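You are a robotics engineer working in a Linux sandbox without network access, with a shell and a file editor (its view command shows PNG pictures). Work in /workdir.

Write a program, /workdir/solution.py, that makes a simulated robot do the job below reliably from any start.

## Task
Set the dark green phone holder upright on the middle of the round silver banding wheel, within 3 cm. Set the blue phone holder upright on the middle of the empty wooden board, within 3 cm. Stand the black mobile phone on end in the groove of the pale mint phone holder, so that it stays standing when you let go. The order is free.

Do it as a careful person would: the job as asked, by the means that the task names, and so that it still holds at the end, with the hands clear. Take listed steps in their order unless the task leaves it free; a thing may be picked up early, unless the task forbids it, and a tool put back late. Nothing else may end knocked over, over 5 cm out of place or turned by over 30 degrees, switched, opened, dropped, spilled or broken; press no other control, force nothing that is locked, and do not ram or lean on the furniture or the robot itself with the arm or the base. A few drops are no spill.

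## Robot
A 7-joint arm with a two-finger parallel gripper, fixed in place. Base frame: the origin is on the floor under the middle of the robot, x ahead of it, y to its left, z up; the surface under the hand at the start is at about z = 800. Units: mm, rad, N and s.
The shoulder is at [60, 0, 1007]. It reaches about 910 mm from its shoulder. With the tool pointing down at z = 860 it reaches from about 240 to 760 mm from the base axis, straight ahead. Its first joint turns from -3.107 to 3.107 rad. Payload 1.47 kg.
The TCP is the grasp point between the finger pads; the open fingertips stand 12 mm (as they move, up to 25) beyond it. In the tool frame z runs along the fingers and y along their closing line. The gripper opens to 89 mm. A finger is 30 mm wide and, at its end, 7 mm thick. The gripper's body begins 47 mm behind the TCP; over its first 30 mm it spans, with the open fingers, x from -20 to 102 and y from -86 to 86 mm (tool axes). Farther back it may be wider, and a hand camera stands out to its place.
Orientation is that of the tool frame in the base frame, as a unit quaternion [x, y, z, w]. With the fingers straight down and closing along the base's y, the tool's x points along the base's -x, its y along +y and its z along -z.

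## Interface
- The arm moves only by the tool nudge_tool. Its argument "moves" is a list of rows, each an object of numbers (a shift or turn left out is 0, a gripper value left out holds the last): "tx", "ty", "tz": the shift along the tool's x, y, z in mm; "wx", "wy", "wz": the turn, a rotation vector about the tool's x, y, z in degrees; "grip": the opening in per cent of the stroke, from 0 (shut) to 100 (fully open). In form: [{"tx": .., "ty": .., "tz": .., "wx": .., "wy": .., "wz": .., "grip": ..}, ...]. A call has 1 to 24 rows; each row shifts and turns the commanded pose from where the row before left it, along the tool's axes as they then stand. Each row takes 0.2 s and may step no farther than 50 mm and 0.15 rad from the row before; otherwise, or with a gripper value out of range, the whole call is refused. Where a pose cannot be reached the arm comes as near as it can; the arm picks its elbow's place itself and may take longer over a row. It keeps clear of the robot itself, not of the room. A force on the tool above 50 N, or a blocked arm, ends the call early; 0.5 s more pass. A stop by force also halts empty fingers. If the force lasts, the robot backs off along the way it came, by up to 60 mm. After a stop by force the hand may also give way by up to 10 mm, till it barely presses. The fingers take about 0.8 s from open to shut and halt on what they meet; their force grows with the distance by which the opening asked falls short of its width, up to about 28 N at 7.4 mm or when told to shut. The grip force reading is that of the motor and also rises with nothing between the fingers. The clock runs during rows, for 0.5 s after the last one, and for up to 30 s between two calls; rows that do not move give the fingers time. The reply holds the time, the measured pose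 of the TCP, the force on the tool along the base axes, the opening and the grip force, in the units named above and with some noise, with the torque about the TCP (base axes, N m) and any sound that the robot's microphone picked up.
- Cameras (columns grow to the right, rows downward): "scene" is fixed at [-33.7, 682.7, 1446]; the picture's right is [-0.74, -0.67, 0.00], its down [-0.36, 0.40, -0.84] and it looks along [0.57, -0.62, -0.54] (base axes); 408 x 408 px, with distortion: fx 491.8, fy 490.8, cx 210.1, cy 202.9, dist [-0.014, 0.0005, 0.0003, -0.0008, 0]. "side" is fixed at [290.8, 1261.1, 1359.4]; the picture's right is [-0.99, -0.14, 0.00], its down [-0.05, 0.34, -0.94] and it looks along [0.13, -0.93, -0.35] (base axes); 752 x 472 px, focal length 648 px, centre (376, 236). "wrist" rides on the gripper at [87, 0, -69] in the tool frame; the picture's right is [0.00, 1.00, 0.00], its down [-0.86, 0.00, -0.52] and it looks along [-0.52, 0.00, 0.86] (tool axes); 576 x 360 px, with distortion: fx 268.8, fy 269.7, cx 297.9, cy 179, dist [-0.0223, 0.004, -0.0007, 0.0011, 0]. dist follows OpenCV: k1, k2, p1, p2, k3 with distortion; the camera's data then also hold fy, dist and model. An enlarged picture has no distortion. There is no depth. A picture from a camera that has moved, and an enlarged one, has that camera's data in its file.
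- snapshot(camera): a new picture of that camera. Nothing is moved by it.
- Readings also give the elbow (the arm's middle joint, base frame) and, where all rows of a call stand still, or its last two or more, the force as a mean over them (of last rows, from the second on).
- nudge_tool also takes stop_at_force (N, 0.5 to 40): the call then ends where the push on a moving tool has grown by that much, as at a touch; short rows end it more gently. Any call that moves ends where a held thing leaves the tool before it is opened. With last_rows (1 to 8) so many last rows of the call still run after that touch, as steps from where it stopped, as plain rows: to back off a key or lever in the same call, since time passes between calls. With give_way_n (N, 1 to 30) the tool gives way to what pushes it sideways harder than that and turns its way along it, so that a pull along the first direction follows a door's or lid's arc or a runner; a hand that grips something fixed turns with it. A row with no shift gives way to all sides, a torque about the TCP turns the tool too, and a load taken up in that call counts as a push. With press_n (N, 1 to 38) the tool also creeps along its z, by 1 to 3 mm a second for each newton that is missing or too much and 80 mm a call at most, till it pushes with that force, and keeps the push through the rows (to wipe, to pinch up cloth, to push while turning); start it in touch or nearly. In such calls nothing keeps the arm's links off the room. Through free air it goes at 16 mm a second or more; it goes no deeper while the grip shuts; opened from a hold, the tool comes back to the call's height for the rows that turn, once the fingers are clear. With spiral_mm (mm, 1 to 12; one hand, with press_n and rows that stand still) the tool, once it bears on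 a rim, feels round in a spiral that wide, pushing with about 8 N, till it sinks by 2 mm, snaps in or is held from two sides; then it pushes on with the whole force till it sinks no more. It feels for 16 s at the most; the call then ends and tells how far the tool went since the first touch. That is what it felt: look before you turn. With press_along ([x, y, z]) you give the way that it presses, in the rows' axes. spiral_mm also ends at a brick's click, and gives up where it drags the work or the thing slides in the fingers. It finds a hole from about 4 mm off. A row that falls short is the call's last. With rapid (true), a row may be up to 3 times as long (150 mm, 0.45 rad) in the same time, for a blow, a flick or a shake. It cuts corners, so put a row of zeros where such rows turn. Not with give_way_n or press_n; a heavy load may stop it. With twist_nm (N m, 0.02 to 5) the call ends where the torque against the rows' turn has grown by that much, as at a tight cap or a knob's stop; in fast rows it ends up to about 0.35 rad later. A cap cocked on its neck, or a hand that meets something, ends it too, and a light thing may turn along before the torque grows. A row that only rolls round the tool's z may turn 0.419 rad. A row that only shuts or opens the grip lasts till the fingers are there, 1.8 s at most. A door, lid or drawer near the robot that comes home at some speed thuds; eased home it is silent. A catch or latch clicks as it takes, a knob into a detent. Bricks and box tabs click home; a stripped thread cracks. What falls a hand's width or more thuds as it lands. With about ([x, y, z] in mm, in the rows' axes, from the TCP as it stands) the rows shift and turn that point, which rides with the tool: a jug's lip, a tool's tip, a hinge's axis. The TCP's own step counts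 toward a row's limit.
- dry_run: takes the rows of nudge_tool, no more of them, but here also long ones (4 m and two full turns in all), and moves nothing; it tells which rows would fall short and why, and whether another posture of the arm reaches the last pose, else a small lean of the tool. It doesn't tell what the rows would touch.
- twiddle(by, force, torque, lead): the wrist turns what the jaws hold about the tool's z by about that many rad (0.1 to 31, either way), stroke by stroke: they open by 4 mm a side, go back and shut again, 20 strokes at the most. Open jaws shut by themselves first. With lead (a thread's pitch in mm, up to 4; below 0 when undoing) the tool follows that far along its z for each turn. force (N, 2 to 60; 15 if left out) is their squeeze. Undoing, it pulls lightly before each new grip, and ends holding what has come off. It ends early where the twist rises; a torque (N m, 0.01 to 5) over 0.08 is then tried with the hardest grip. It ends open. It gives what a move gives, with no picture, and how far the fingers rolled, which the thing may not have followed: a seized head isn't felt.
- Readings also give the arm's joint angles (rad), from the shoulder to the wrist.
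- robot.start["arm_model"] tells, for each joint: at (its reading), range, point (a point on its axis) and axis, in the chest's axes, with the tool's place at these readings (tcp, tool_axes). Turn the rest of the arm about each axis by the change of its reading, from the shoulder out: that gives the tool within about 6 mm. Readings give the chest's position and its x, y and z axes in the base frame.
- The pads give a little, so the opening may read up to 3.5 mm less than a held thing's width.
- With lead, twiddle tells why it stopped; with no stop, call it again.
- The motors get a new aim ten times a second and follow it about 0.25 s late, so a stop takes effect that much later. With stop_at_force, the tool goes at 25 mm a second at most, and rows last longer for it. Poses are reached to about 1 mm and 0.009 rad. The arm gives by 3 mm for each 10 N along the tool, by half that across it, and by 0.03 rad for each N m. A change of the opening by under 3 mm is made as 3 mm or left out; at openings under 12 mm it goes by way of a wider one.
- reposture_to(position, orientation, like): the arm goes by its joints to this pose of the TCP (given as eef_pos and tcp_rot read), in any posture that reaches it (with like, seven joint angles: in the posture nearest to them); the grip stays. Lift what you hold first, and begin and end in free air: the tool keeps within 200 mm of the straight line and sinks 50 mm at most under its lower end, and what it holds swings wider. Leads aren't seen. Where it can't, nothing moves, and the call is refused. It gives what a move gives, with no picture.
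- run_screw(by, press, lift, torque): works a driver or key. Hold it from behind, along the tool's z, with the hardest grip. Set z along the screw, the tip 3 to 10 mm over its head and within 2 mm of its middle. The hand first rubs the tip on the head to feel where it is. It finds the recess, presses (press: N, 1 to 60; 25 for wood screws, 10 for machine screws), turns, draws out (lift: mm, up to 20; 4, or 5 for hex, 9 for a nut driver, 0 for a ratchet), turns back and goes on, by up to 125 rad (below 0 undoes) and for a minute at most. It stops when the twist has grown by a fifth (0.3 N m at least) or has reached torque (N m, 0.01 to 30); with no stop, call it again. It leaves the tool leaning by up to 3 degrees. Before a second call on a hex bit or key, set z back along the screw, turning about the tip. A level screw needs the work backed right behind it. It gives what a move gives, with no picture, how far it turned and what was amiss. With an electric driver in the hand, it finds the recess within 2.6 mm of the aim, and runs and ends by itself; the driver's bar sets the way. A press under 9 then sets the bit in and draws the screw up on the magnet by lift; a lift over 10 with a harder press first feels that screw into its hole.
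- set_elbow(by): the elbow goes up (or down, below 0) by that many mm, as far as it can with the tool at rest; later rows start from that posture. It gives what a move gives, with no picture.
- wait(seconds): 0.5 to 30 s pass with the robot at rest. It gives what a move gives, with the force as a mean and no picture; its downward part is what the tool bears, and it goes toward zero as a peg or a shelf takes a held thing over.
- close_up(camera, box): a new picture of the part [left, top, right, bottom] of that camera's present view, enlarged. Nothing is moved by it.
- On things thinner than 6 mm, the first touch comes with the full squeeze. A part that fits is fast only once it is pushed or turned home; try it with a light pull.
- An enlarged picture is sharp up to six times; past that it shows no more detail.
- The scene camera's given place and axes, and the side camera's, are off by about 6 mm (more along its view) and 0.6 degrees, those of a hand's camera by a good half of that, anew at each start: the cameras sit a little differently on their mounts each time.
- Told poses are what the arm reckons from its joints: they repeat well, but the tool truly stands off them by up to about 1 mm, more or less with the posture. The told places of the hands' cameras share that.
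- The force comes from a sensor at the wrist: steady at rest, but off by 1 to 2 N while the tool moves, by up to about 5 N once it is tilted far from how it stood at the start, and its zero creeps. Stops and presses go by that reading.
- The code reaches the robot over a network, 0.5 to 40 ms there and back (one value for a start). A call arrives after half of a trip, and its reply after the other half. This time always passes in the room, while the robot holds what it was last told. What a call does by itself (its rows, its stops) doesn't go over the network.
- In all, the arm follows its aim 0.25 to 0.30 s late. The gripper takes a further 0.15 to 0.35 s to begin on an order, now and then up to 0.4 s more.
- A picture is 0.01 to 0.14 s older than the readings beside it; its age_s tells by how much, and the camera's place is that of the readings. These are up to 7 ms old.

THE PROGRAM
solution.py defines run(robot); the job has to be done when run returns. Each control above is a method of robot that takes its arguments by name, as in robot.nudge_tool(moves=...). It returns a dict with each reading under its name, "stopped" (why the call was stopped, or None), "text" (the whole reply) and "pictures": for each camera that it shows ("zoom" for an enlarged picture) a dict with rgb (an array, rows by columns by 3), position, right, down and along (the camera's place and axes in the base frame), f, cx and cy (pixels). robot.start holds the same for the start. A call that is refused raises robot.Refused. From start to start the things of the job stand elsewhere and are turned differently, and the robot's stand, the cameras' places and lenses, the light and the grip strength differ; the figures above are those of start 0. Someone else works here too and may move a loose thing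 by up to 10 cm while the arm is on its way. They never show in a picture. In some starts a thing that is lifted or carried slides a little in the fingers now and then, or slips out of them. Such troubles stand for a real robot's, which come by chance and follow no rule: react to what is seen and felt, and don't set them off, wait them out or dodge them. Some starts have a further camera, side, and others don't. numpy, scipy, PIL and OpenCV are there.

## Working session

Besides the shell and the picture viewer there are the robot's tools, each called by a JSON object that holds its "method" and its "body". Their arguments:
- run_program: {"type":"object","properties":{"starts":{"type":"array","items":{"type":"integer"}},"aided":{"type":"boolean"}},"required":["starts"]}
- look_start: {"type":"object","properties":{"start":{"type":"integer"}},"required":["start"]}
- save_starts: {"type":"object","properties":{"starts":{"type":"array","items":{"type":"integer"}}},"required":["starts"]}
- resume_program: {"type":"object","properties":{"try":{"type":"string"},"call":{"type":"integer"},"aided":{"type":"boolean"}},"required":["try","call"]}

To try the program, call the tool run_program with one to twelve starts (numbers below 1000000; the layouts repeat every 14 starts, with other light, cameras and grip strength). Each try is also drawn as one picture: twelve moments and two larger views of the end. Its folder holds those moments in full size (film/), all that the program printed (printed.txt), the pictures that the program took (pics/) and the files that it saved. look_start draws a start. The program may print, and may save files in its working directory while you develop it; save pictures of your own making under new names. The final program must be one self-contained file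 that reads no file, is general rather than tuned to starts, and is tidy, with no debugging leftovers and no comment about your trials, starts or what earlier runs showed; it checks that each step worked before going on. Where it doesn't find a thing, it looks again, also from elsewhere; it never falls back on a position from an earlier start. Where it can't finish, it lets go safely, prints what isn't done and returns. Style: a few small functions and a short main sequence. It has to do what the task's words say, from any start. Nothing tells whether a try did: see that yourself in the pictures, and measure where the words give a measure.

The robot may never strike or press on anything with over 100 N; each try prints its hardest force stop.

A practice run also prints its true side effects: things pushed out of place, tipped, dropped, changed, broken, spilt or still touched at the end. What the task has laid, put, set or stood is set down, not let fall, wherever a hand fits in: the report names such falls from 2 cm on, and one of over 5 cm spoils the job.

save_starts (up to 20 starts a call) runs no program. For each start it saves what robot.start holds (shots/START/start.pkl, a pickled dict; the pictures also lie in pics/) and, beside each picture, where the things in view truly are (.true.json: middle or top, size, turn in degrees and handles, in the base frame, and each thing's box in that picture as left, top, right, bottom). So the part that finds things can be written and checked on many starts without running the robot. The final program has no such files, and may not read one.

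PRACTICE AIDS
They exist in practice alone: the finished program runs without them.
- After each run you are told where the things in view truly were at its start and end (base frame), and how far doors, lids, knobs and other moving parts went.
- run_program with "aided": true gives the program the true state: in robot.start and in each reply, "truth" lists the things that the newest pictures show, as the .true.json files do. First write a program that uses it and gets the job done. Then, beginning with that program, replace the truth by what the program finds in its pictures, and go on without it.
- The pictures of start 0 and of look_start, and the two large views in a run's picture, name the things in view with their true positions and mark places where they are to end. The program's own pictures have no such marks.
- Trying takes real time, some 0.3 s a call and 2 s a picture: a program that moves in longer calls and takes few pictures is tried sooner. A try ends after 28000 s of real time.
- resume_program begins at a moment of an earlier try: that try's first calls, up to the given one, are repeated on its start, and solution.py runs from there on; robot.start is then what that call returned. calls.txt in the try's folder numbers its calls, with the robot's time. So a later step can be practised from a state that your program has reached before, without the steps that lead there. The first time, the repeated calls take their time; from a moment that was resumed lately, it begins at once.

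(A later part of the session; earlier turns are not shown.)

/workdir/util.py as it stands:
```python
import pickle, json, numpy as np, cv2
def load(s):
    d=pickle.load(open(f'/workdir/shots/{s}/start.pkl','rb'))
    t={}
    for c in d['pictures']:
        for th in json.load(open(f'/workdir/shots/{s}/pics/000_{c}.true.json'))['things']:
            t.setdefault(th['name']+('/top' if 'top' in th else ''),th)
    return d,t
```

View /workdir/pics/scenes_a.png

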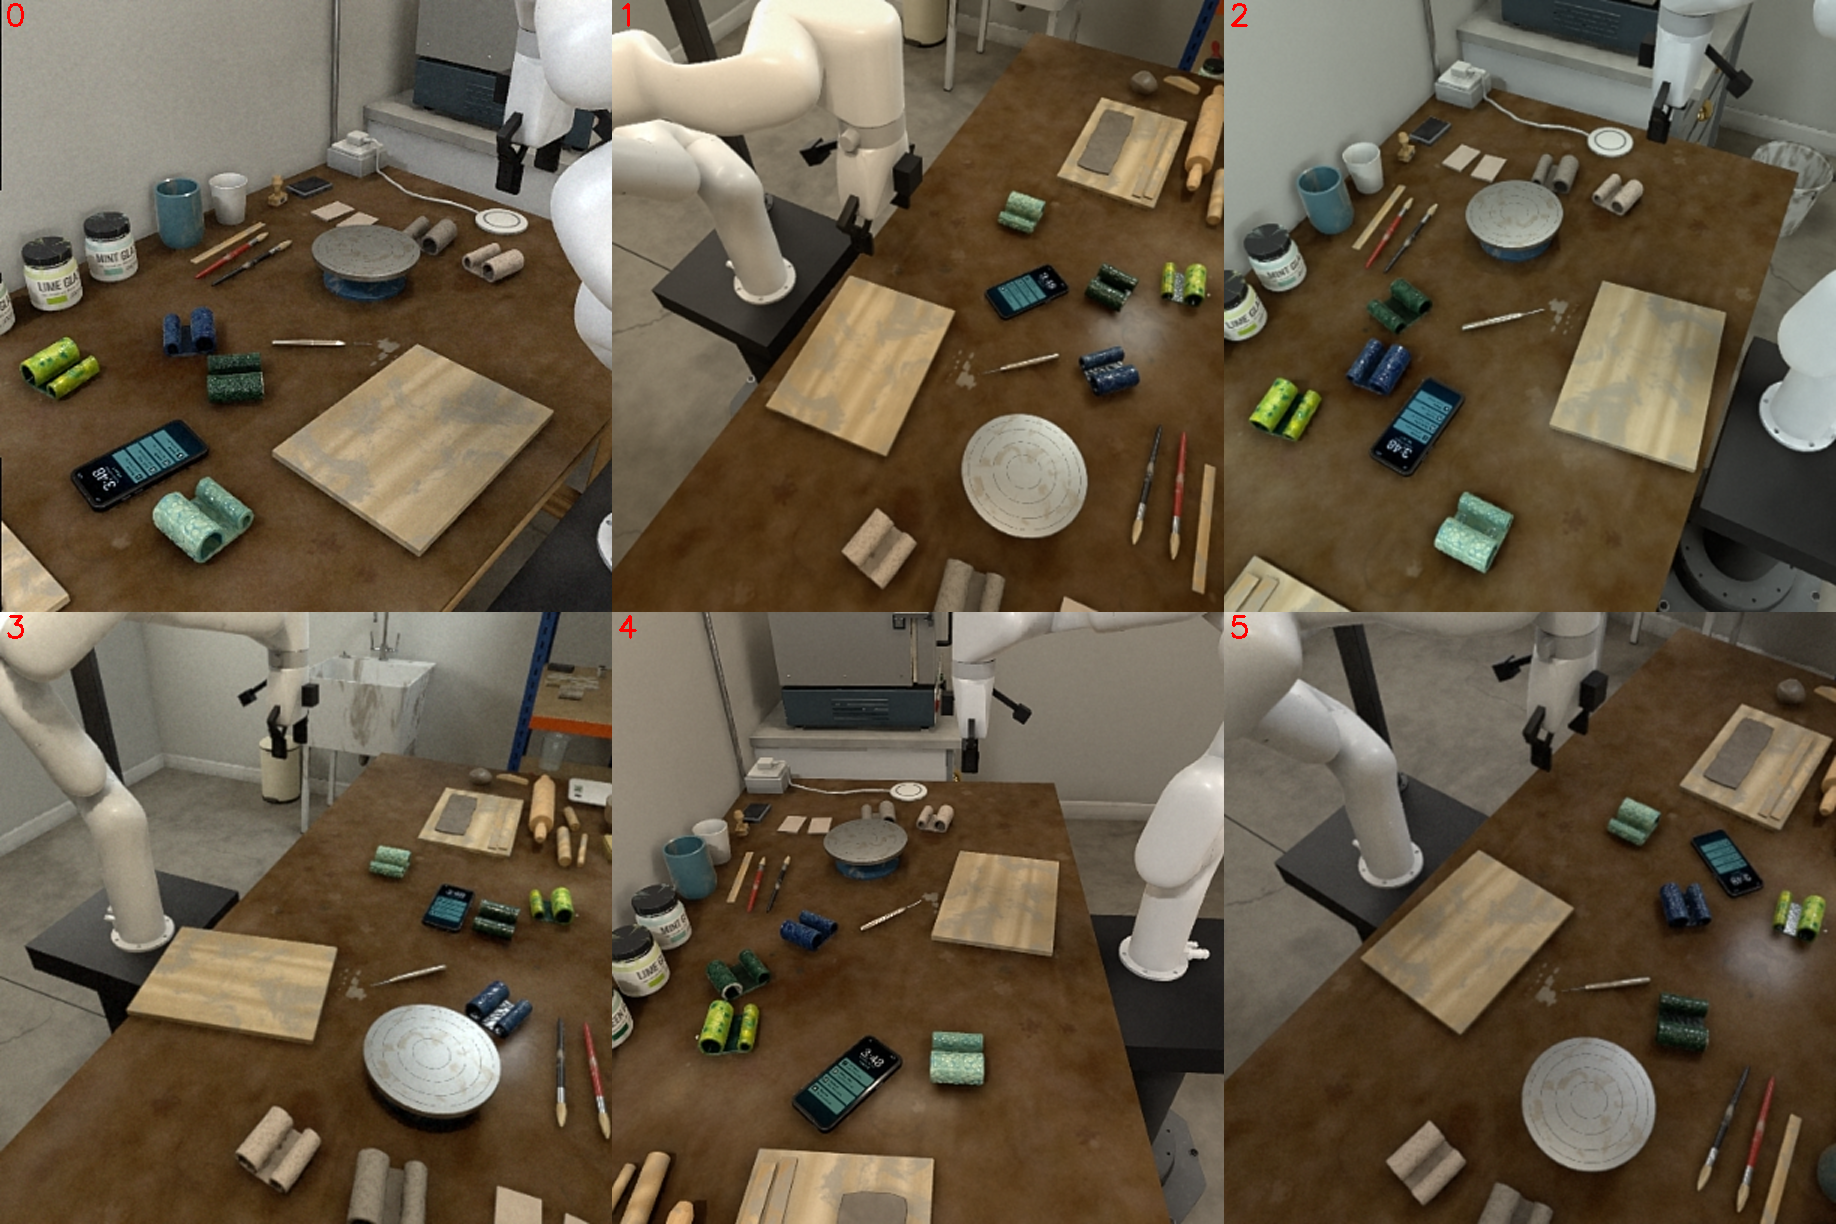

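View /workdir/pics/scenes_b.png

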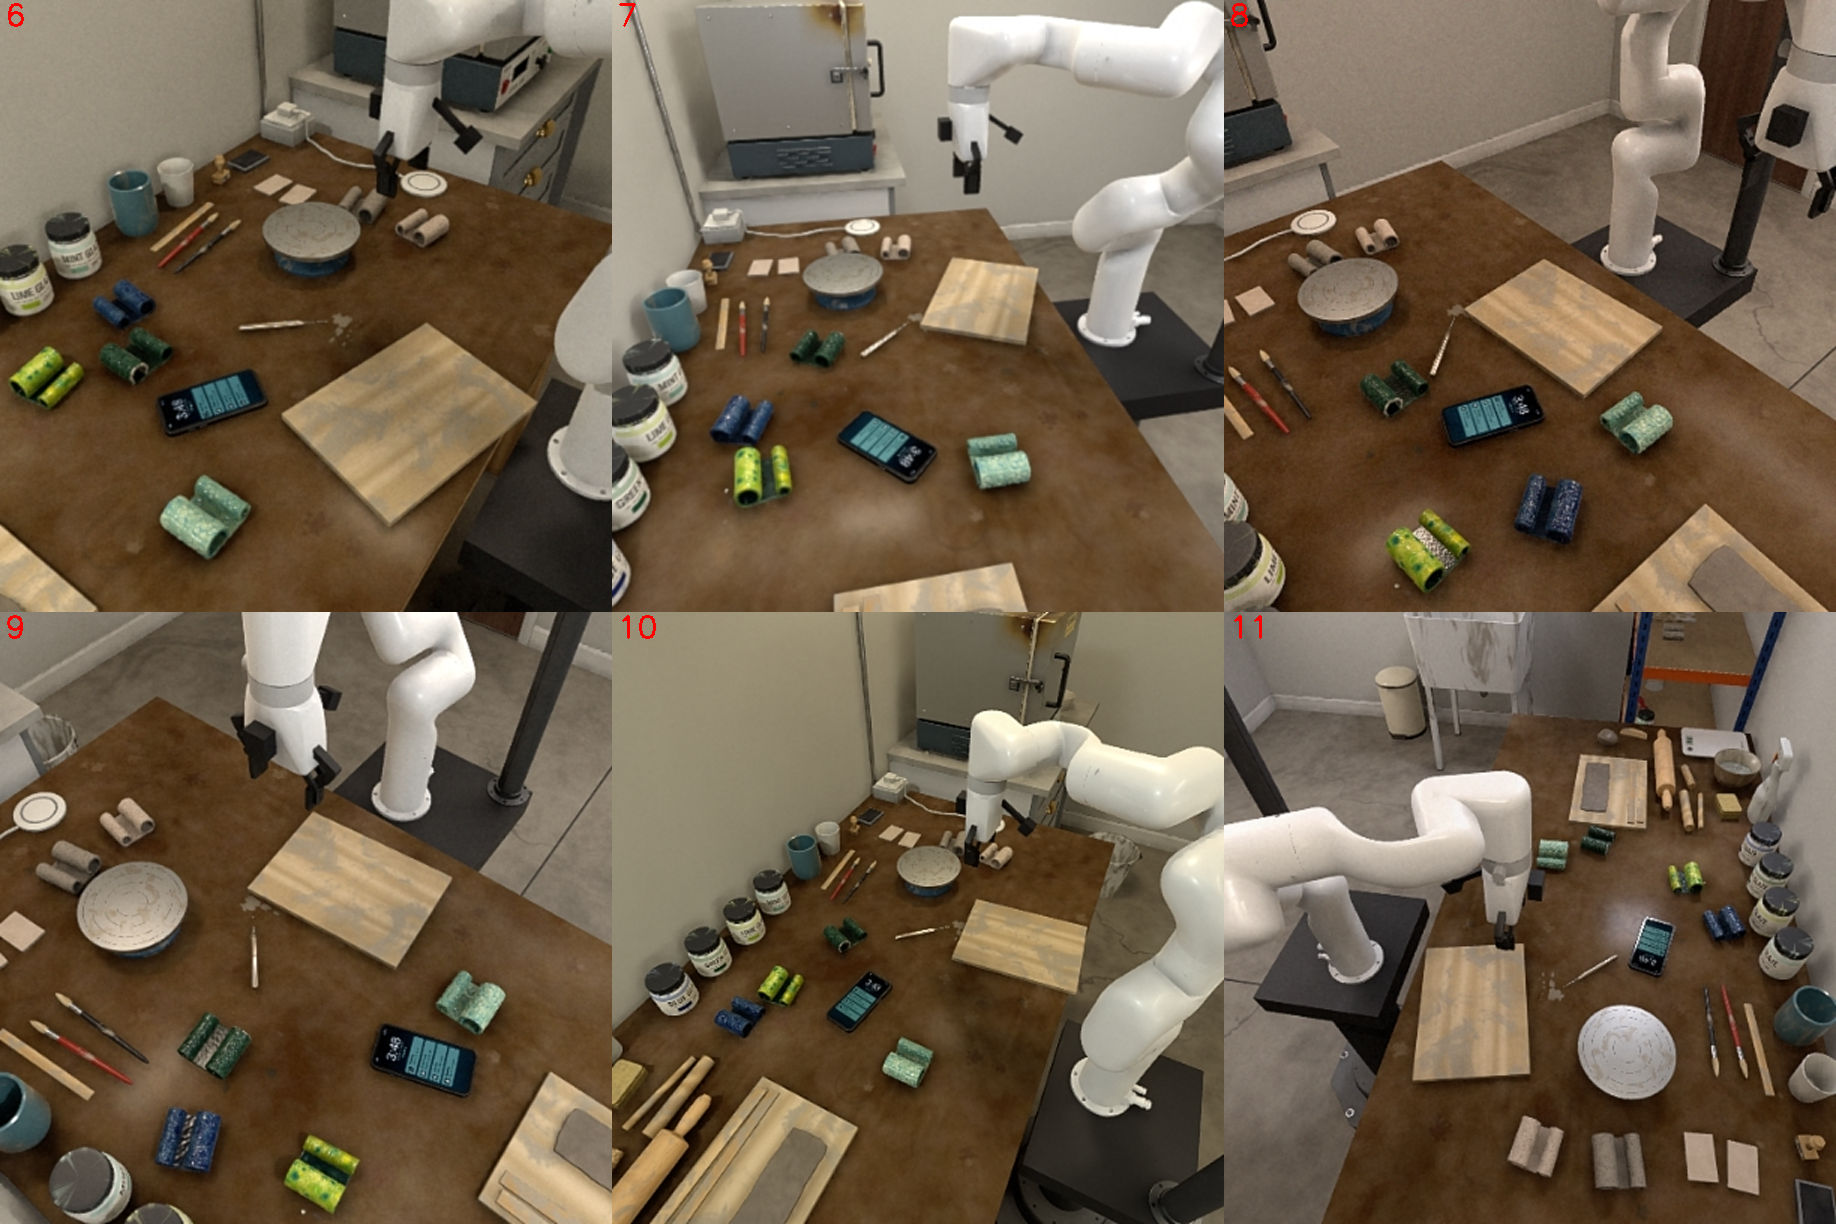

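```bash
cd /workdir; python3 -c "
from util import *
ims=[]
for s in (3,8,14,15,9,11):
    d,t=load(s)
    im=d['pictures']['wrist']['rgb'][:,:,::-1].copy()
    cv2.putText(im,str(s),(5,25),0,1,(0,0,255),2)
    ims.append(im)
cv2.imwrite(f'pics/wr.png',np.vstack([np.hstack(ims[:3]),np.hstack(ims[3:])]))
for s in range(20):
    d,t=load(s); p=d['pictures']['wrist']; print(s,p['f'],p['fy'],p['cx'],p['cy'],p['dist'],list(d['pictures']))
"
```

```text
0 268.8 269.7 297.9 179.0 [-0.0223  0.004  -0.0007  0.0011  0.    ] ['scene', 'wrist', 'side']
1 268.8 269.7 297.9 179.0 [-0.0223  0.004  -0.0007  0.0011  0.    ] ['scene', 'wrist', 'side']
2 268.8 269.7 297.9 179.0 [-0.0223  0.004  -0.0007  0.0011  0.    ] ['scene', 'wrist', 'side']
3 268.8 269.7 297.9 179.0 [-0.0223  0.004  -0.0007  0.0011  0.    ] ['scene', 'wrist', 'side']
4 268.8 269.7 297.9 179.0 [-0.0223  0.004  -0.0007  0.0011  0.    ] ['scene', 'wrist', 'side']
5 268.8 269.7 297.9 179.0 [-0.0223  0.004  -0.0007  0.0011  0.    ] ['scene', 'wrist', 'side']
6 268.8 269.7 297.9 179.0 [-0.0223  0.004  -0.0007  0.0011  0.    ] ['scene', 'wrist', 'side']
7 268.8 269.7 297.9 179.0 [-0.0223  0.004  -0.0007  0.0011  0.    ] ['scene', 'wrist', 'side']
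8 268.8 269.7 297.9 179.0 [-0.0223  0.004  -0.0007  0.0011  0.    ] ['scene', 'wrist', 'side']
9 268.8 269.7 297.9 179.0 [-0.0223  0.004  -0.0007  0.0011  0.    ] ['scene', 'wrist', 'side']
10 268.8 269.7 297.9 179.0 [-0.0223  0.004  -0.0007  0.0011  0.    ] ['scene', 'wrist', 'side']
11 268.8 269.7 297.9 179.0 [-0.0223  0.004  -0.0007  0.0011  0.    ] ['scene', 'wrist', 'side']
12 268.8 269.7 297.9 179.0 [-0.0223  0.004  -0.0007  0.0011  0.    ] ['scene', 'wrist', 'side']
13 268.8 269.7 297.9 179.0 [-0.0223  0.004  -0.0007  0.0011  0.    ] ['scene', 'wrist', 'side']
14 268.8 269.7 297.9 179.0 [-0.0223  0.004  -0.0007  0.0011  0.    ] ['scene', 'wrist', 'side']
15 268.8 269.7 297.9 179.0 [-0.0223  0.004  -0.0007  0.0011  0.    ] ['scene', 'wrist', 'side']
16 268.8 269.7 297.9 179.0 [-0.0223  0.004  -0.0007  0.0011  0.    ] ['scene', 'wrist', 'side']
17 268.8 269.7 297.9 179.0 [-0.0223  0.004  -0.0007  0.0011  0.    ] ['scene', 'wrist', 'side']
18 268.8 269.7 297.9 179.0 [-0.0223  0.004  -0.0007  0.0011  0.    ] ['scene', 'wrist', 'side']
19 268.8 269.7 297.9 179.0 [-0.0223  0.004  -0.0007  0.0011  0.    ] ['scene', 'wrist', 'side']
```

View /workdir/pics/wr.png

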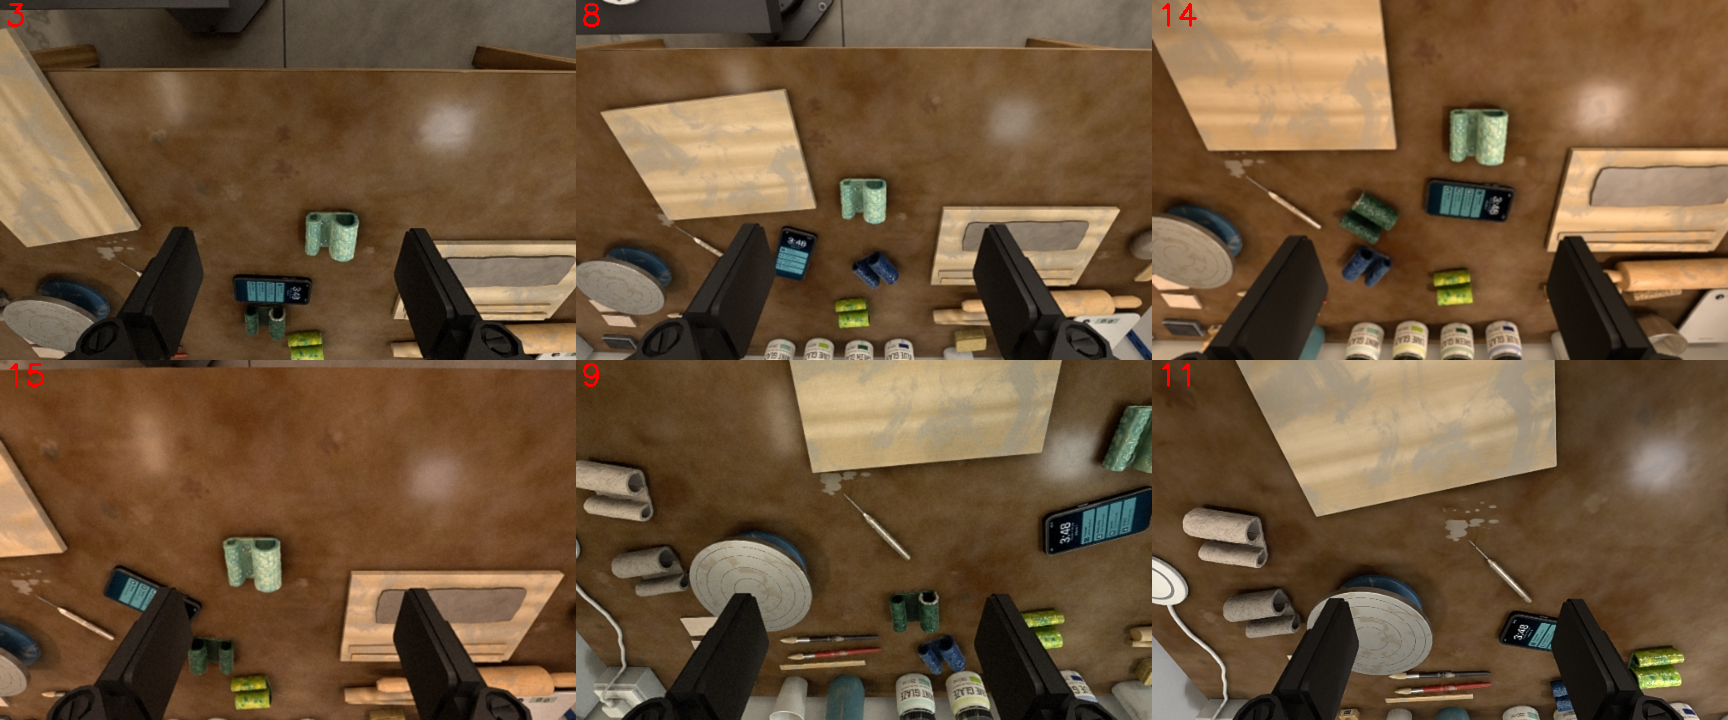

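```bash
cd /workdir; mkdir -p dev; cat > dev/explib.py <<'E'
import pickle, time
import numpy as np, cv2
from scipy.spatial.transform import Rotation as Rot
def rotv(v): return Rot.from_rotvec(v).as_matrix()
def tool_R(heading, tilt=0.0):
    """heading: azimuth of tool x (deg); tilt: fingers lean towards heading"""
    h,t=np.radians([heading,tilt])
    d=np.array([np.cos(h),np.sin(h),0]); up=np.array([0,0,1.])
    x=np.cos(t)*d+np.sin(t)*up; z=np.sin(t)*d-np.cos(t)*up
    return np.c_[x,np.cross(z,x),z]
class Arm:
    def __init__(s,robot):
        s.r=robot; s.take(robot.start); s.n=0; s.log=[]
    def take(s,rep):
        s.last=rep
        if 'eef_pos' in rep:
            s.p=np.array(rep['eef_pos'],float); s.R=Rot.from_quat(rep['tcp_rot']).as_matrix(); s.q=np.array(rep['joint angles'])
        return rep
    def show(s,tag=''):
        r=s.last
        print(tag,r['clock'],r['eef_pos'],np.round(s.R[:,2],3),'F',r['contact_force'],'T',r['ft_torque'],'w',r['grip_width'],r['finger_force'],r['joint angles'],r['stopped'],list(r.get('pictures',{})))
    def rows(s,p,R,step=40,turn=0.12):
        dp=np.array(p)-s.p; w=Rot.from_matrix(s.R.T@R).as_rotvec()
        n=int(max(1,np.ceil(np.linalg.norm(dp)/step),np.ceil(np.linalg.norm(w)/turn)))
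        out=[];Rk=s.R
        for k in range(n):
            t=Rk.T@dp/n; a=np.degrees(w/n)
            out.append(dict(tx=t[0],ty=t[1],tz=t[2],wx=a[0],wy=a[1],wz=a[2])); Rk=Rk@rotv(w/n)
        return [{k:float(v) for k,v in r.items()} for r in out]
    def go(s,p,R=None,step=40,turn=0.12,**kw):
        rows=s.rows(p,s.R if R is None else R,step,turn)
        for i in range(0,len(rows),24):
            rep=s.take(s.r.nudge_tool(moves=rows[i:i+24],**kw))
            if rep['stopped']: break
        return rep
    def grip(s,g):
        return s.take(s.r.nudge_tool(moves=[{'grip':g}]))
    def repost(s,p,R,like=None):
        kw={} if like is None else {'like':[float(v) for v in like]}
        return s.take(s.r.reposture_to(position=[float(v) for v in p],orientation=Rot.from_matrix(R).as_quat().tolist(),**kw))
    def keep(s,pic,tag):
        s.log.append(dict(tag=tag,pic=pic,p=s.p,R=s.R,w=s.last['grip_width']))
        return pic
    def snap(s,cam='wrist',tag=''):
        return s.keep(s.r.snapshot(camera=cam)['pictures'][cam],tag)
    def zoom(s,box,cam='wrist',tag=''):
        return s.keep(s.r.close_up(camera=cam,box=[int(v) for v in box])['pictures']['zoom'],tag)
    def zoom_at(s,P,half,cam='wrist',tag=''):
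        pic=s.snap(cam,tag+'_full'); d=np.array(P)-pic['position']
        z=d@pic['along']; u=pic['cx']+pic['f']*(d@pic['right'])/z; v=pic['cy']+pic['f']*(d@pic['down'])/z
        h=half*pic['f']/z; H,W=pic['rgb'].shape[:2]
        return s.zoom([max(0,u-h),max(0,v-h),min(W,u+h),min(H,v+h)],cam,tag)
    def save(s): pickle.dump(s.log,open('log.pkl','wb'))
def aim(P,heading,tilt,dist):
    R=tool_R(heading,tilt); along=R@np.array([-0.52,0,0.86]); 
    return np.array(P)-along*dist-R@np.array([87,0,-69.]),R
E
cat > dev/e1.py <<'E'
def run(robot):
    a=Arm(robot); a.show('start')
    T={t['name']:t for t in robot.start['truth']} if isinstance(robot.start['truth'],list) else robot.start['truth']
    print(type(robot.start['truth']), list(T))
    a.zoom([100,180,480,360],tag='fingers')
    print({k:(v if k!='rgb' else v.shape) for k,v in a.log[-1]['pic'].items()})
    a.zoom_at(a.p+[0,0,80],170,'side','gripper_side')
    a.zoom_at(a.p+[0,0,80],170,'scene','gripper_scene')
    t=time.time()
    r=a.repost([500,100,1050],tool_R(10,0),[0.2,0,0,1.7,0,1.3,0]); a.show('rep'); print(r['text'])
    for name,P in (('mint',[430,358,820]),('green',[589,169,817]),('blue',[715,147,818]),('phone',[556,351,805])):
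        az=np.degrees(np.arctan2(P[1],P[0]))
        p,R=aim(P,az,31,220); r=a.go(p,R); a.show(name); print(p)
        a.zoom_at(P,95 if name=='phone' else 65,tag=name+'_top')
    print(r['text'])
    P=[430,358,820]
    p,R=aim(P,0,-20,200); a.go(p+[0,0,60],R); a.go(p,R); a.show('mint end'); a.zoom_at(P,65,tag='mint_end')
    P=[556,351,805]
    p,R=aim(P,-8,-15,220); a.go(p+[0,0,60],R); a.go(p,R); a.show('phone r'); a.zoom_at(P,95,tag='phone_right')
    P=[589,169,817]
    p,R=aim(P,49,-15,220); a.go(p+[0,0,60],R); a.go(p,R); a.show('green end'); a.zoom_at(P,65,tag='green_end')
    P=[715,147,818]
    p,R=aim(P,142,-15,220); a.go(p+[0,0,60],R); a.go(p,R); a.show('blue end'); a.zoom_at(P,65,tag='blue_end')
    a.go([450,350,1000],tool_R(0,0)); a.show()
    a.zoom_at(a.p+[0,0,80],170,'side','gripper_side2')
    a.go([450,350,1000],tool_R(90,0)); a.show()
    a.zoom_at(a.p+[0,0,80],170,'side','gripper_side3')
    a.grip(0); a.show()
    a.zoom_at(a.p+[0,0,80],170,'side','gripper_side4')
    a.snap(tag='closed')
    a.save()
E
cat dev/explib.py dev/e1.py > solution.py
```

```text
(no output)
```

{"method": "run_program", "body": {"starts": [0], "aided": true}}

```text
start 0: the program ran to its end; ended at 36 s after 44 calls; force stops 0; side effects: none; picture: runs/002_start0/film.png
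truly, at the start (base frame, mm): dark green phone holder middle [589.0, 169.0, 817.0], turned -41.0 degrees; banding wheel top top [640.0, -170.0, 860.0], turned -90.0 degrees; blue phone holder middle [715.0, 147.0, 818.0], turned 52.0 degrees; ware board top [344.0, 82.0, 812.0], turned 90.0 degrees; mobile phone middle [556.0, 351.0, 805.0], turned -8.0 degrees; mint phone holder groove top [430.0, 350.0, 806.0], turned -90.0 degrees; banding wheel middle [640.0, -170.0, 854.0], turned to 0.0 degrees (shut 0.0, open 360.0); bisque phone holder middle [500.0, -349.0, 818.0], turned -10.0 degrees; ware board middle [344.0, 82.0, 806.0], turned 90.0 degrees; banding wheel base middle [640.0, -170.0, 820.0], turned -90.0 degrees; needle tool middle [561.0, 21.0, 805.0], turned -138.0 degrees; damp clay phone holder middle [639.0, -351.0, 819.0], turned 10.0 degrees
truly, at the end (base frame, mm): dark green phone holder middle [589.0, 169.0, 817.0], turned -41.0 degrees; banding wheel top top [640.0, -170.0, 860.0], turned -90.0 degrees; blue phone holder middle [715.0, 147.0, 818.0], turned 52.0 degrees; ware board top [344.0, 82.0, 812.0], turned 90.0 degrees; mobile phone middle [556.0, 351.0, 805.0], turned -8.0 degrees; mint phone holder groove top [430.0, 350.0, 806.0], turned -90.0 degrees; mint phone holder middle [430.0, 358.0, 820.0], turned -90.0 degrees; volume down button middle [521.0, 380.0, 806.0], slid to -0.0 (shut 0.0, open 1.0); volume up button middle [523.0, 396.0, 806.0], slid to -0.0 (shut 0.0, open 1.0); ware board middle [344.0, 82.0, 806.0], turned 90.0 degrees; lime green phone holder middle [775.0, 325.0, 820.0], turned -171.0 degrees; clay slab middle [520.0, 680.0, 815.0]; needle tool middle [561.0, 21.0, 805.0], turned -138.0 degrees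; slab board middle [565.0, 680.0, 806.0], turned -90.0 degrees; slab guide stick middle [630.0, 672.0, 815.0], turned -90.0 degrees; slab guide stick middle [658.0, 680.0, 815.0], turned -91.0 degrees
truly, parts that move: banding wheel turns from 0 (shut) to 360 (open) degrees: 0 at the start, 0 to 0 on the way, 0 at the end; volume down button slides from 0 (shut) to 1 (open) mm: -0 at the start, -0 to -0 on the way, -0 at the end; volume up button slides from 0 (shut) to 1 (open) mm: -0 at the start, -0 to -0 on the way, -0 at the end; phone side button slides from 0 (shut) to 1 (open) mm: -0 at the start, -0 to -0 on the way, -0 at the end
[[1.0, 0.0001, -0.0001], [-0.0001, 1.0, 0.0], [0.0001, 0.0, 1.0]]
mint 5.9 [402.1, 333.8, 938.6] [ 0.399  0.331 -0.855] F [-0.2, 0.2, 0.4] T [-0.05, 0.0, -0.03] w 88.8 0.1 [0.45, -0.213, 0.342, 2.58, 0.061, 0.222, 0.061] None []
[400.47276833 333.41686293 937.1435528 ]
green 7.8 [552.8, 158.5, 934.0] [ 0.494  0.144 -0.858] F [-0.3, -0.1, 0.3] T [0.0, -0.03, 0.0] w 88.8 0.0 [0.175, -0.063, 0.138, 2.449, -0.033, 0.215, 0.061] None []
[552.06895688 158.40348678 934.1435528 ]
blue 10.0 [676.9, 139.9, 936.6] [ 0.51   0.101 -0.854] F [-0.4, 0.0, 0.3] T [0.0, -0.04, -0.01] w 88.8 0.1 [0.143, 0.278, 0.08, 2.011, -0.105, 0.309, 0.106] None []
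[677.36595342 139.26265056 935.1435528 ]
phone 12.1 [522.2, 330.4, 921.8] [ 0.433  0.271 -0.86 ] F [-0.2, -0.3, -0.1] T [0.02, -0.03, 0.01] w 88.8 0.1 [0.38, 0.12, 0.23, 2.267, -0.22, 0.227, 0.236] None []
[523.51114318 330.4899483  922.1435528 ]
clock: 12.1
eef_pos: [522.2, 330.4, 921.8]
tcp_rot: [0.926, 0.27, 0.255, -0.072]
contact_force: [-0.2, -0.3, -0.1]
ft_torque: [0.02, -0.03, 0.01]
grip_width: 88.8
finger_force: 0.1
joint angles: [0.38, 0.12, 0.23, 2.267, -0.22, 0.227, 0.236]
elbow: [135.2, 43.1, 1291.8]
joints allow a turn about the tool's z of: [2.967, -4.014]
chest position: [0.1, 0.0, 1006.8]
chest axes: [[1.0, 0.0001, 0.0], [-0.0001, 1.0, 0.0], [0.0, 0.0, 1.0]]
mint end 15.4 [481.6, 358.0, 910.9] [-0.343  0.004 -0.939] F [-0.1, 0.0, 0.2] T [0.01, -0.03, -0.01] w 88.8 0.1 [0.438, 0.576, 0.246, 1.41, 0.084, 1.447, 0.639] None []
phone r 17.9 [612.8, 341.8, 914.0] [-0.258  0.03  -0.966] F [-0.1, -0.1, -0.3] T [0.02, -0.02, -0.01] w 88.8 0.1 [0.442, 1.082, 0.195, 0.52, -0.012, 1.758, 0.689] None []
green end 21.5 [627.1, 212.4, 924.8] [-0.171 -0.195 -0.966] F [-0.1, 0.0, -0.4] T [-0.02, 0.0, -0.01] w 88.8 0.1 [0.269, 0.759, 0.239, 1.058, -0.262, 1.588, -0.361] None []
blue end 25.8 [669.9, 182.3, 928.1] [ 0.202 -0.157 -0.967] F [-0.1, 0.0, 0.7] T [0.01, 0.01, 0.0] w 88.8 0.1 [0.01, 0.539, 0.452, 1.515, -0.522, 1.059, -1.845] None []
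 30.5 [449.3, 350.1, 999.6] [ 0.002 -0.002 -1.   ] F [-0.1, 0.2, -0.1] T [-0.04, -0.01, 0.0] w 88.8 0.1 [0.428, 0.169, 0.333, 1.749, -0.061, 1.232, 0.777] None []
 33.9 [449.3, 350.1, 1000.1] [-0.     0.003 -1.   ] F [-0.1, 0.2, 0.0] T [-0.03, -0.02, -0.01] w 88.8 0.1 [0.323, 0.176, 0.447, 1.751, -0.079, 1.232, -0.784] None []
 35.7 [449.2, 350.2, 1000.0] [-0.     0.003 -1.   ] F [0.2, 0.0, -0.1] T [-0.02, 0.03, -0.01] w 0.0 22.6 [0.323, 0.176, 0.447, 1.751, -0.079, 1.232, -0.784] None []
```

```bash
cd /workdir; ls runs/002_start0 ; head -c 1500 runs/002_start0/printed.txt; cat >> util.py <<'E'
def montage(ims,path,cols=3,size=560,labels=None):
    out=[]
    for i,im in enumerate(ims):
        s=size/max(im.shape[:2]); im=cv2.resize(im,None,fx=s,fy=s,interpolation=cv2.INTER_AREA if s<1 else cv2.INTER_CUBIC)
        if im.ndim==2: im=np.dstack([im]*3)
        im=np.ascontiguousarray(im[:,:,::-1])
        if labels: cv2.putText(im,str(labels[i]),(5,18),0,0.6,(0,255,255),2)
        out.append(im)
    H=max(o.shape[0] for o in out); W=max(o.shape[1] for o in out)
    out=[np.pad(o,((0,H-o.shape[0]),(0,W-o.shape[1]),(0,0))) for o in out]
    while len(out)%cols: out.append(np.zeros_like(out[0]))
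    cv2.imwrite(path,np.vstack([np.hstack(out[i:i+cols]) for i in range(0,len(out),cols)]))
E
python3 -c "
from util import *
L=pickle.load(open('runs/002_start0/log.pkl','rb'))
for l in L: print(l['tag'],l['pic']['rgb'].shape,l['pic']['f'],l['pic']['cx'],l['pic']['cy'])
Z=[l for l in L if l['tag'].split('_')[0] in('mint','green','blue','phone') and 'full' not in l['tag']]
montage([l['pic']['rgb'] for l in Z],'pics/m.png',4,480,[l['tag'] for l in Z])
Z=[l for l in L if l['tag'].split('_')[0] not in('mint','green','blue','phone') and 'full' not in l['tag']]
montage([l['pic']['rgb'] for l in Z],'pics/m2.png',4,480,[l['tag'] for l in Z])
"
```

```text
calls.txt
film
film.png
log.pkl
pics
printed.txt
solution.py
start 0.0 [369.9, -155.2, 1079.6] [ 0.  0. -1.] F [0.0, 0.0, 0.0] T [0.0, 0.0, 0.0] w 88.8 0.0 [-1.682, -0.784, 0.805, 2.11, 0.534, 1.628, 2.128] None ['scene', 'wrist', 'side']
<class 'list'> ['dark green phone holder', 'banding wheel top', 'blue phone holder', 'ware board', 'mobile phone', 'mint phone holder groove', 'banding wheel', 'bisque phone holder', 'banding wheel base', 'needle tool', 'damp clay phone holder']
{'position': array([ 282.9, -154.5, 1148.7]), 'right': array([1.8e-03, 1.0e+00, 2.0e-04]), 'down': array([ 0.8556, -0.0017,  0.5177]), 'along': array([ 5.177e-01, -8.000e-04, -8.556e-01]), 'f': 399.4, 'cx': 301.0, 'cy': 72.3, 'age_s': 0.116, 'rgb': (358, 576, 3)}
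rep 3.2 [499.9, 100.3, 1049.3] [-0.004 -0.004 -1.   ] F [-0.2, 0.1, -0.2] T [0.0, -0.03, 0.0] w 88.8 0.0 [0.134, -0.093, 0.086, 1.906, 0.005, 1.333, 0.04] None []
clock: 3.2
eef_pos: [499.9, 100.3, 1049.3]
tcp_rot: [0.996, 0.089, -0.002, 0.002]
contact_force: [-0.2, 0.1, -0.2]
ft_torque: [0.0, -0.03, 0.0]
grip_width: 88.8
finger_force: 0.0
joint angles: [0.134, -0.093, 0.086, 1.906, 0.005, 1.333, 0.04]
elbow: [84.1, 8.0, 1304.1]
chest position: [0.2, 0.0, 1006.8]
chest axes: [[1.0, 0.0001, -0.0001], [-0.0001, 1.0, 0.0], [0.0001, 0.0, 1.0]]
mint 5.9 [402.1, 333.8, 938.6] [ 0.399  0.331 -0.855] F [-0.2, 0.2, 0.4] T [-0.05, 0.0, -0.03] w 88.8 0.1 [0.45, -0.213, 0.342, 2.58, 0.061, 0.222, 0.061] None []
[400.47276833 333.41686293 937.1435528 ]
green 7.8 [552.8, 158.5, 934.0] [ 0.494  0.144 -0.858] F [-0.3fingers (358, 576, 3) 399.4 301.0 72.3
gripper_side_full (472, 752, 3) 648.4 376.0 236.0
gripper_side (472, 752, 3) 1937.0 217.7 657.2
gripper_scene_full (408, 408, 3) 491.8 210.1 202.9
gripper_scene (408, 408, 3) 1219.5 -107.4 507.0
mint_top_full (360, 576, 3) 268.8 297.9 179.0
mint_top (358, 576, 3) 612.7 289.1 173.3
green_top_full (360, 576, 3) 268.8 297.9 179.0
green_top (358, 576, 3) 609.0 285.7 179.0
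blue_top_full (360, 576, 3) 268.8 297.9 179.0
blue_top (358, 576, 3) 612.7 286.9 180.1
phone_top_full (360, 576, 3) 268.8 297.9 179.0
phone_top (358, 576, 3) 414.6 287.3 182.8
mint_end_full (360, 576, 3) 268.8 297.9 179.0
mint_end (358, 576, 3) 552.6 285.9 180.9
phone_right_full (360, 576, 3) 268.8 297.9 179.0
phone_right (358, 576, 3) 412.8 290.4 180.4
green_end_full (360, 576, 3) 268.8 297.9 179.0
green_end (358, 576, 3) 609.0 288.0 176.7
blue_end_full (360, 576, 3) 268.8 297.9 179.0
blue_end (358, 576, 3) 612.7 291.3 182.5
gripper_side2_full (472, 752, 3) 648.4 376.0 236.0
gripper_side2 (472, 752, 3) 1336.4 422.4 317.4
gripper_side3_full (472, 752, 3) 648.4 376.0 236.0
gripper_side3 (472, 752, 3) 1336.4 422.4 317.4
gripper_side4_full (472, 752, 3) 648.4 376.0 236.0
gripper_side4 (472, 752, 3) 1336.4 422.4 317.4
closed (360, 576, 3) 268.8 297.9 179.0
```

View /workdir/pics/m.png

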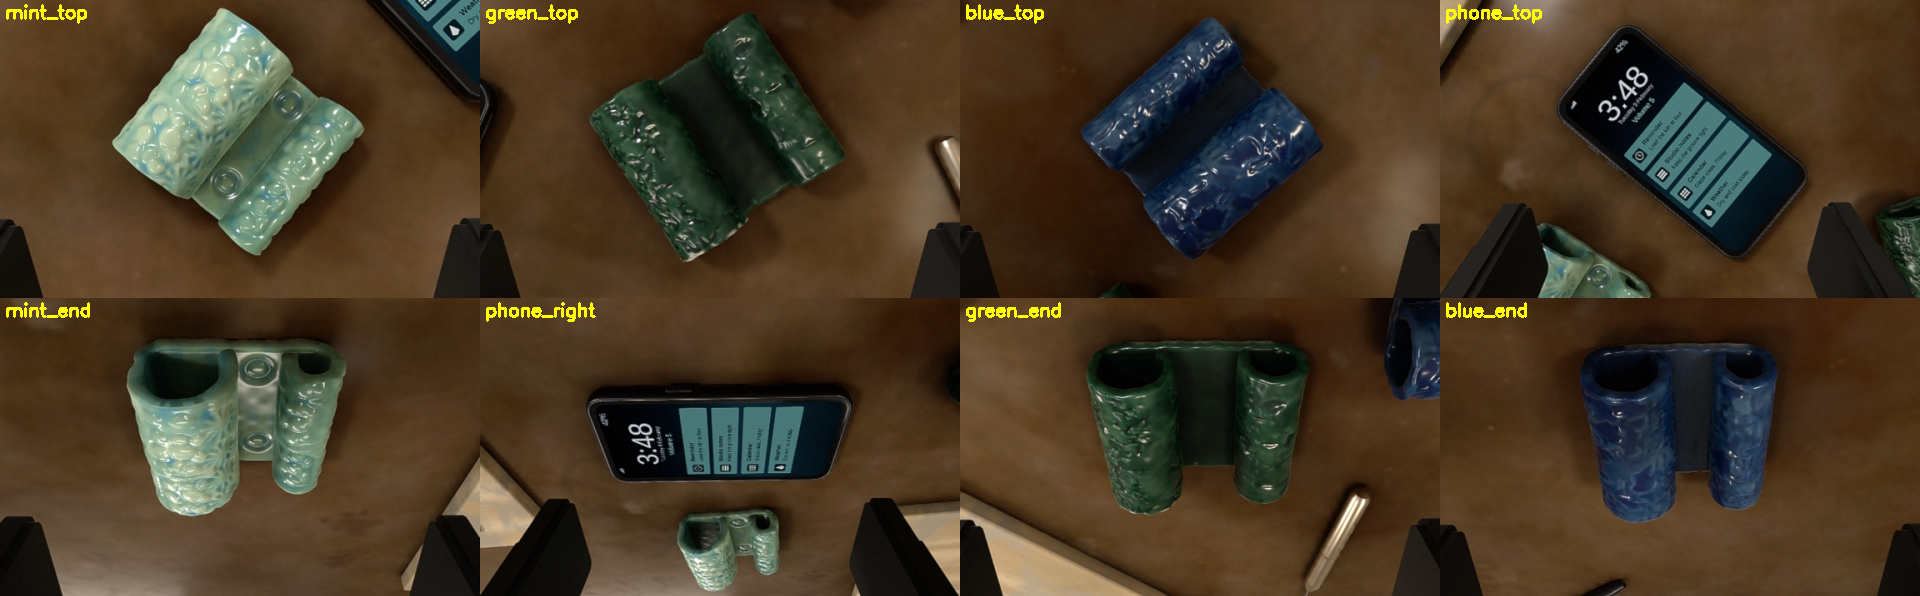

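View /workdir/pics/m2.png

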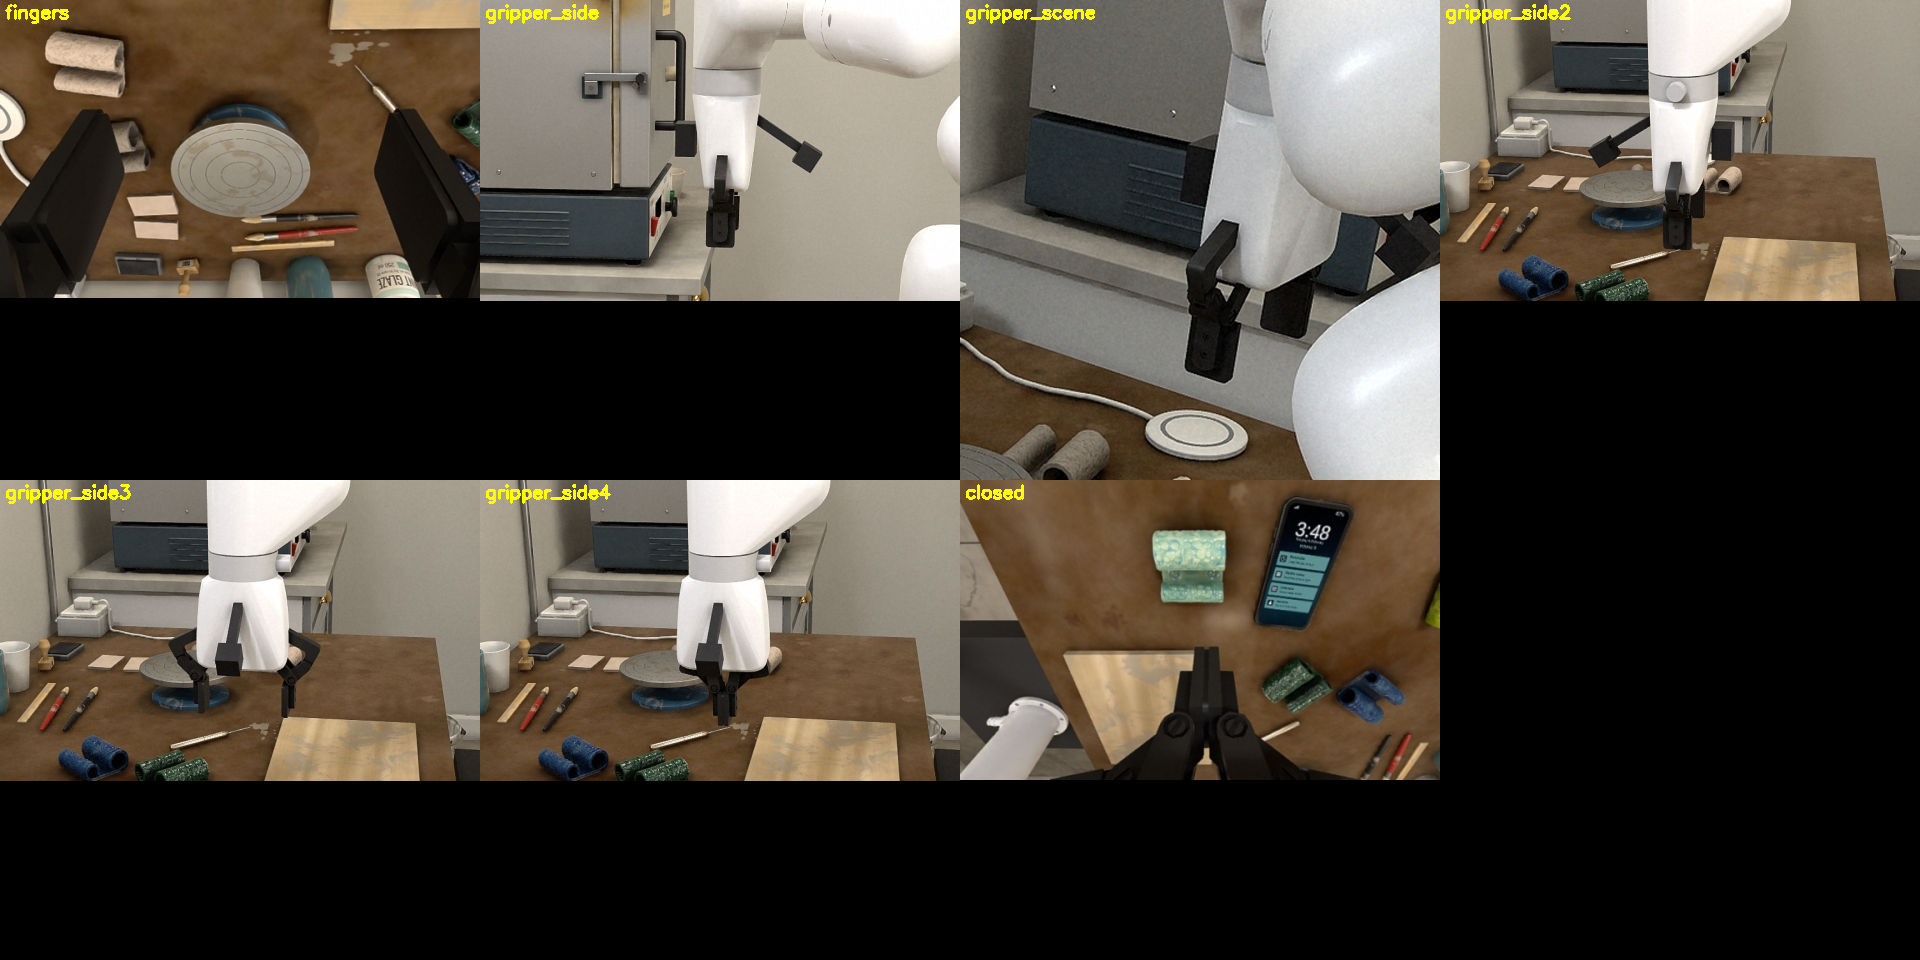

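```bash
cd /workdir; cat > dev/e2.py <<'E'
def run(robot):
    a=Arm(robot); a.show('start')
    T={t['name']:t for t in robot.start['truth']}
    a.repost([500,100,1050],tool_R(10,0),[0.2,0,0,1.7,0,1.3,0])
    # fingers against the board
    a.go([360,82,880],tool_R(0,0)); a.show()
    a.snap(tag='f_full'); a.zoom([20,200,276,360],tag='f_left'); a.zoom([330,200,576,360],tag='f_right')
    a.zoom([130,205,226,265],tag='f_lefttip')
    # hand from the side camera
    for h in (-8,82):
        a.go([380,380,1100],tool_R(h,0)); a.show()
        a.zoom_at(a.p+[0,0,110],150,'side',f'hand{h}'); a.zoom_at(a.p+[0,0,20],55,'side',f'tip{h}')
    a.go([450,350,1050],tool_R(0,0))
    for name,P,yaw in (('mint',[430,358,820],-90),('green',[589,169,817],-41),('blue',[715,147,818],52),('phone',[556,351,805],-8)):
        az=np.degrees(np.arctan2(P[1],P[0]))
        for k,(h,t) in enumerate([(0,31),(90,31),(-90,20),(0,-10),(135,0),(45,60),(-135,0)]):
            p,R=aim(P,az+h if k<7 else 0,t,230)
            if np.hypot(p[0],p[1])>740: continue
            a.go([a.p[0],a.p[1],1000]); 
            try: a.repost([p[0],p[1],1000],R,[np.radians(az),0.3,0,1.6,0,1.2,-np.radians(h)])
            except robot.Refused as e: print('refused',e); continue
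            a.go(p,R); a.show(name)
            a.zoom_at(P,100 if name=='phone' else 70,tag=f'{name}_{k}')
    a.save()
E
cat dev/explib.py dev/e2.py > solution.py
```

```text
(no output)
```

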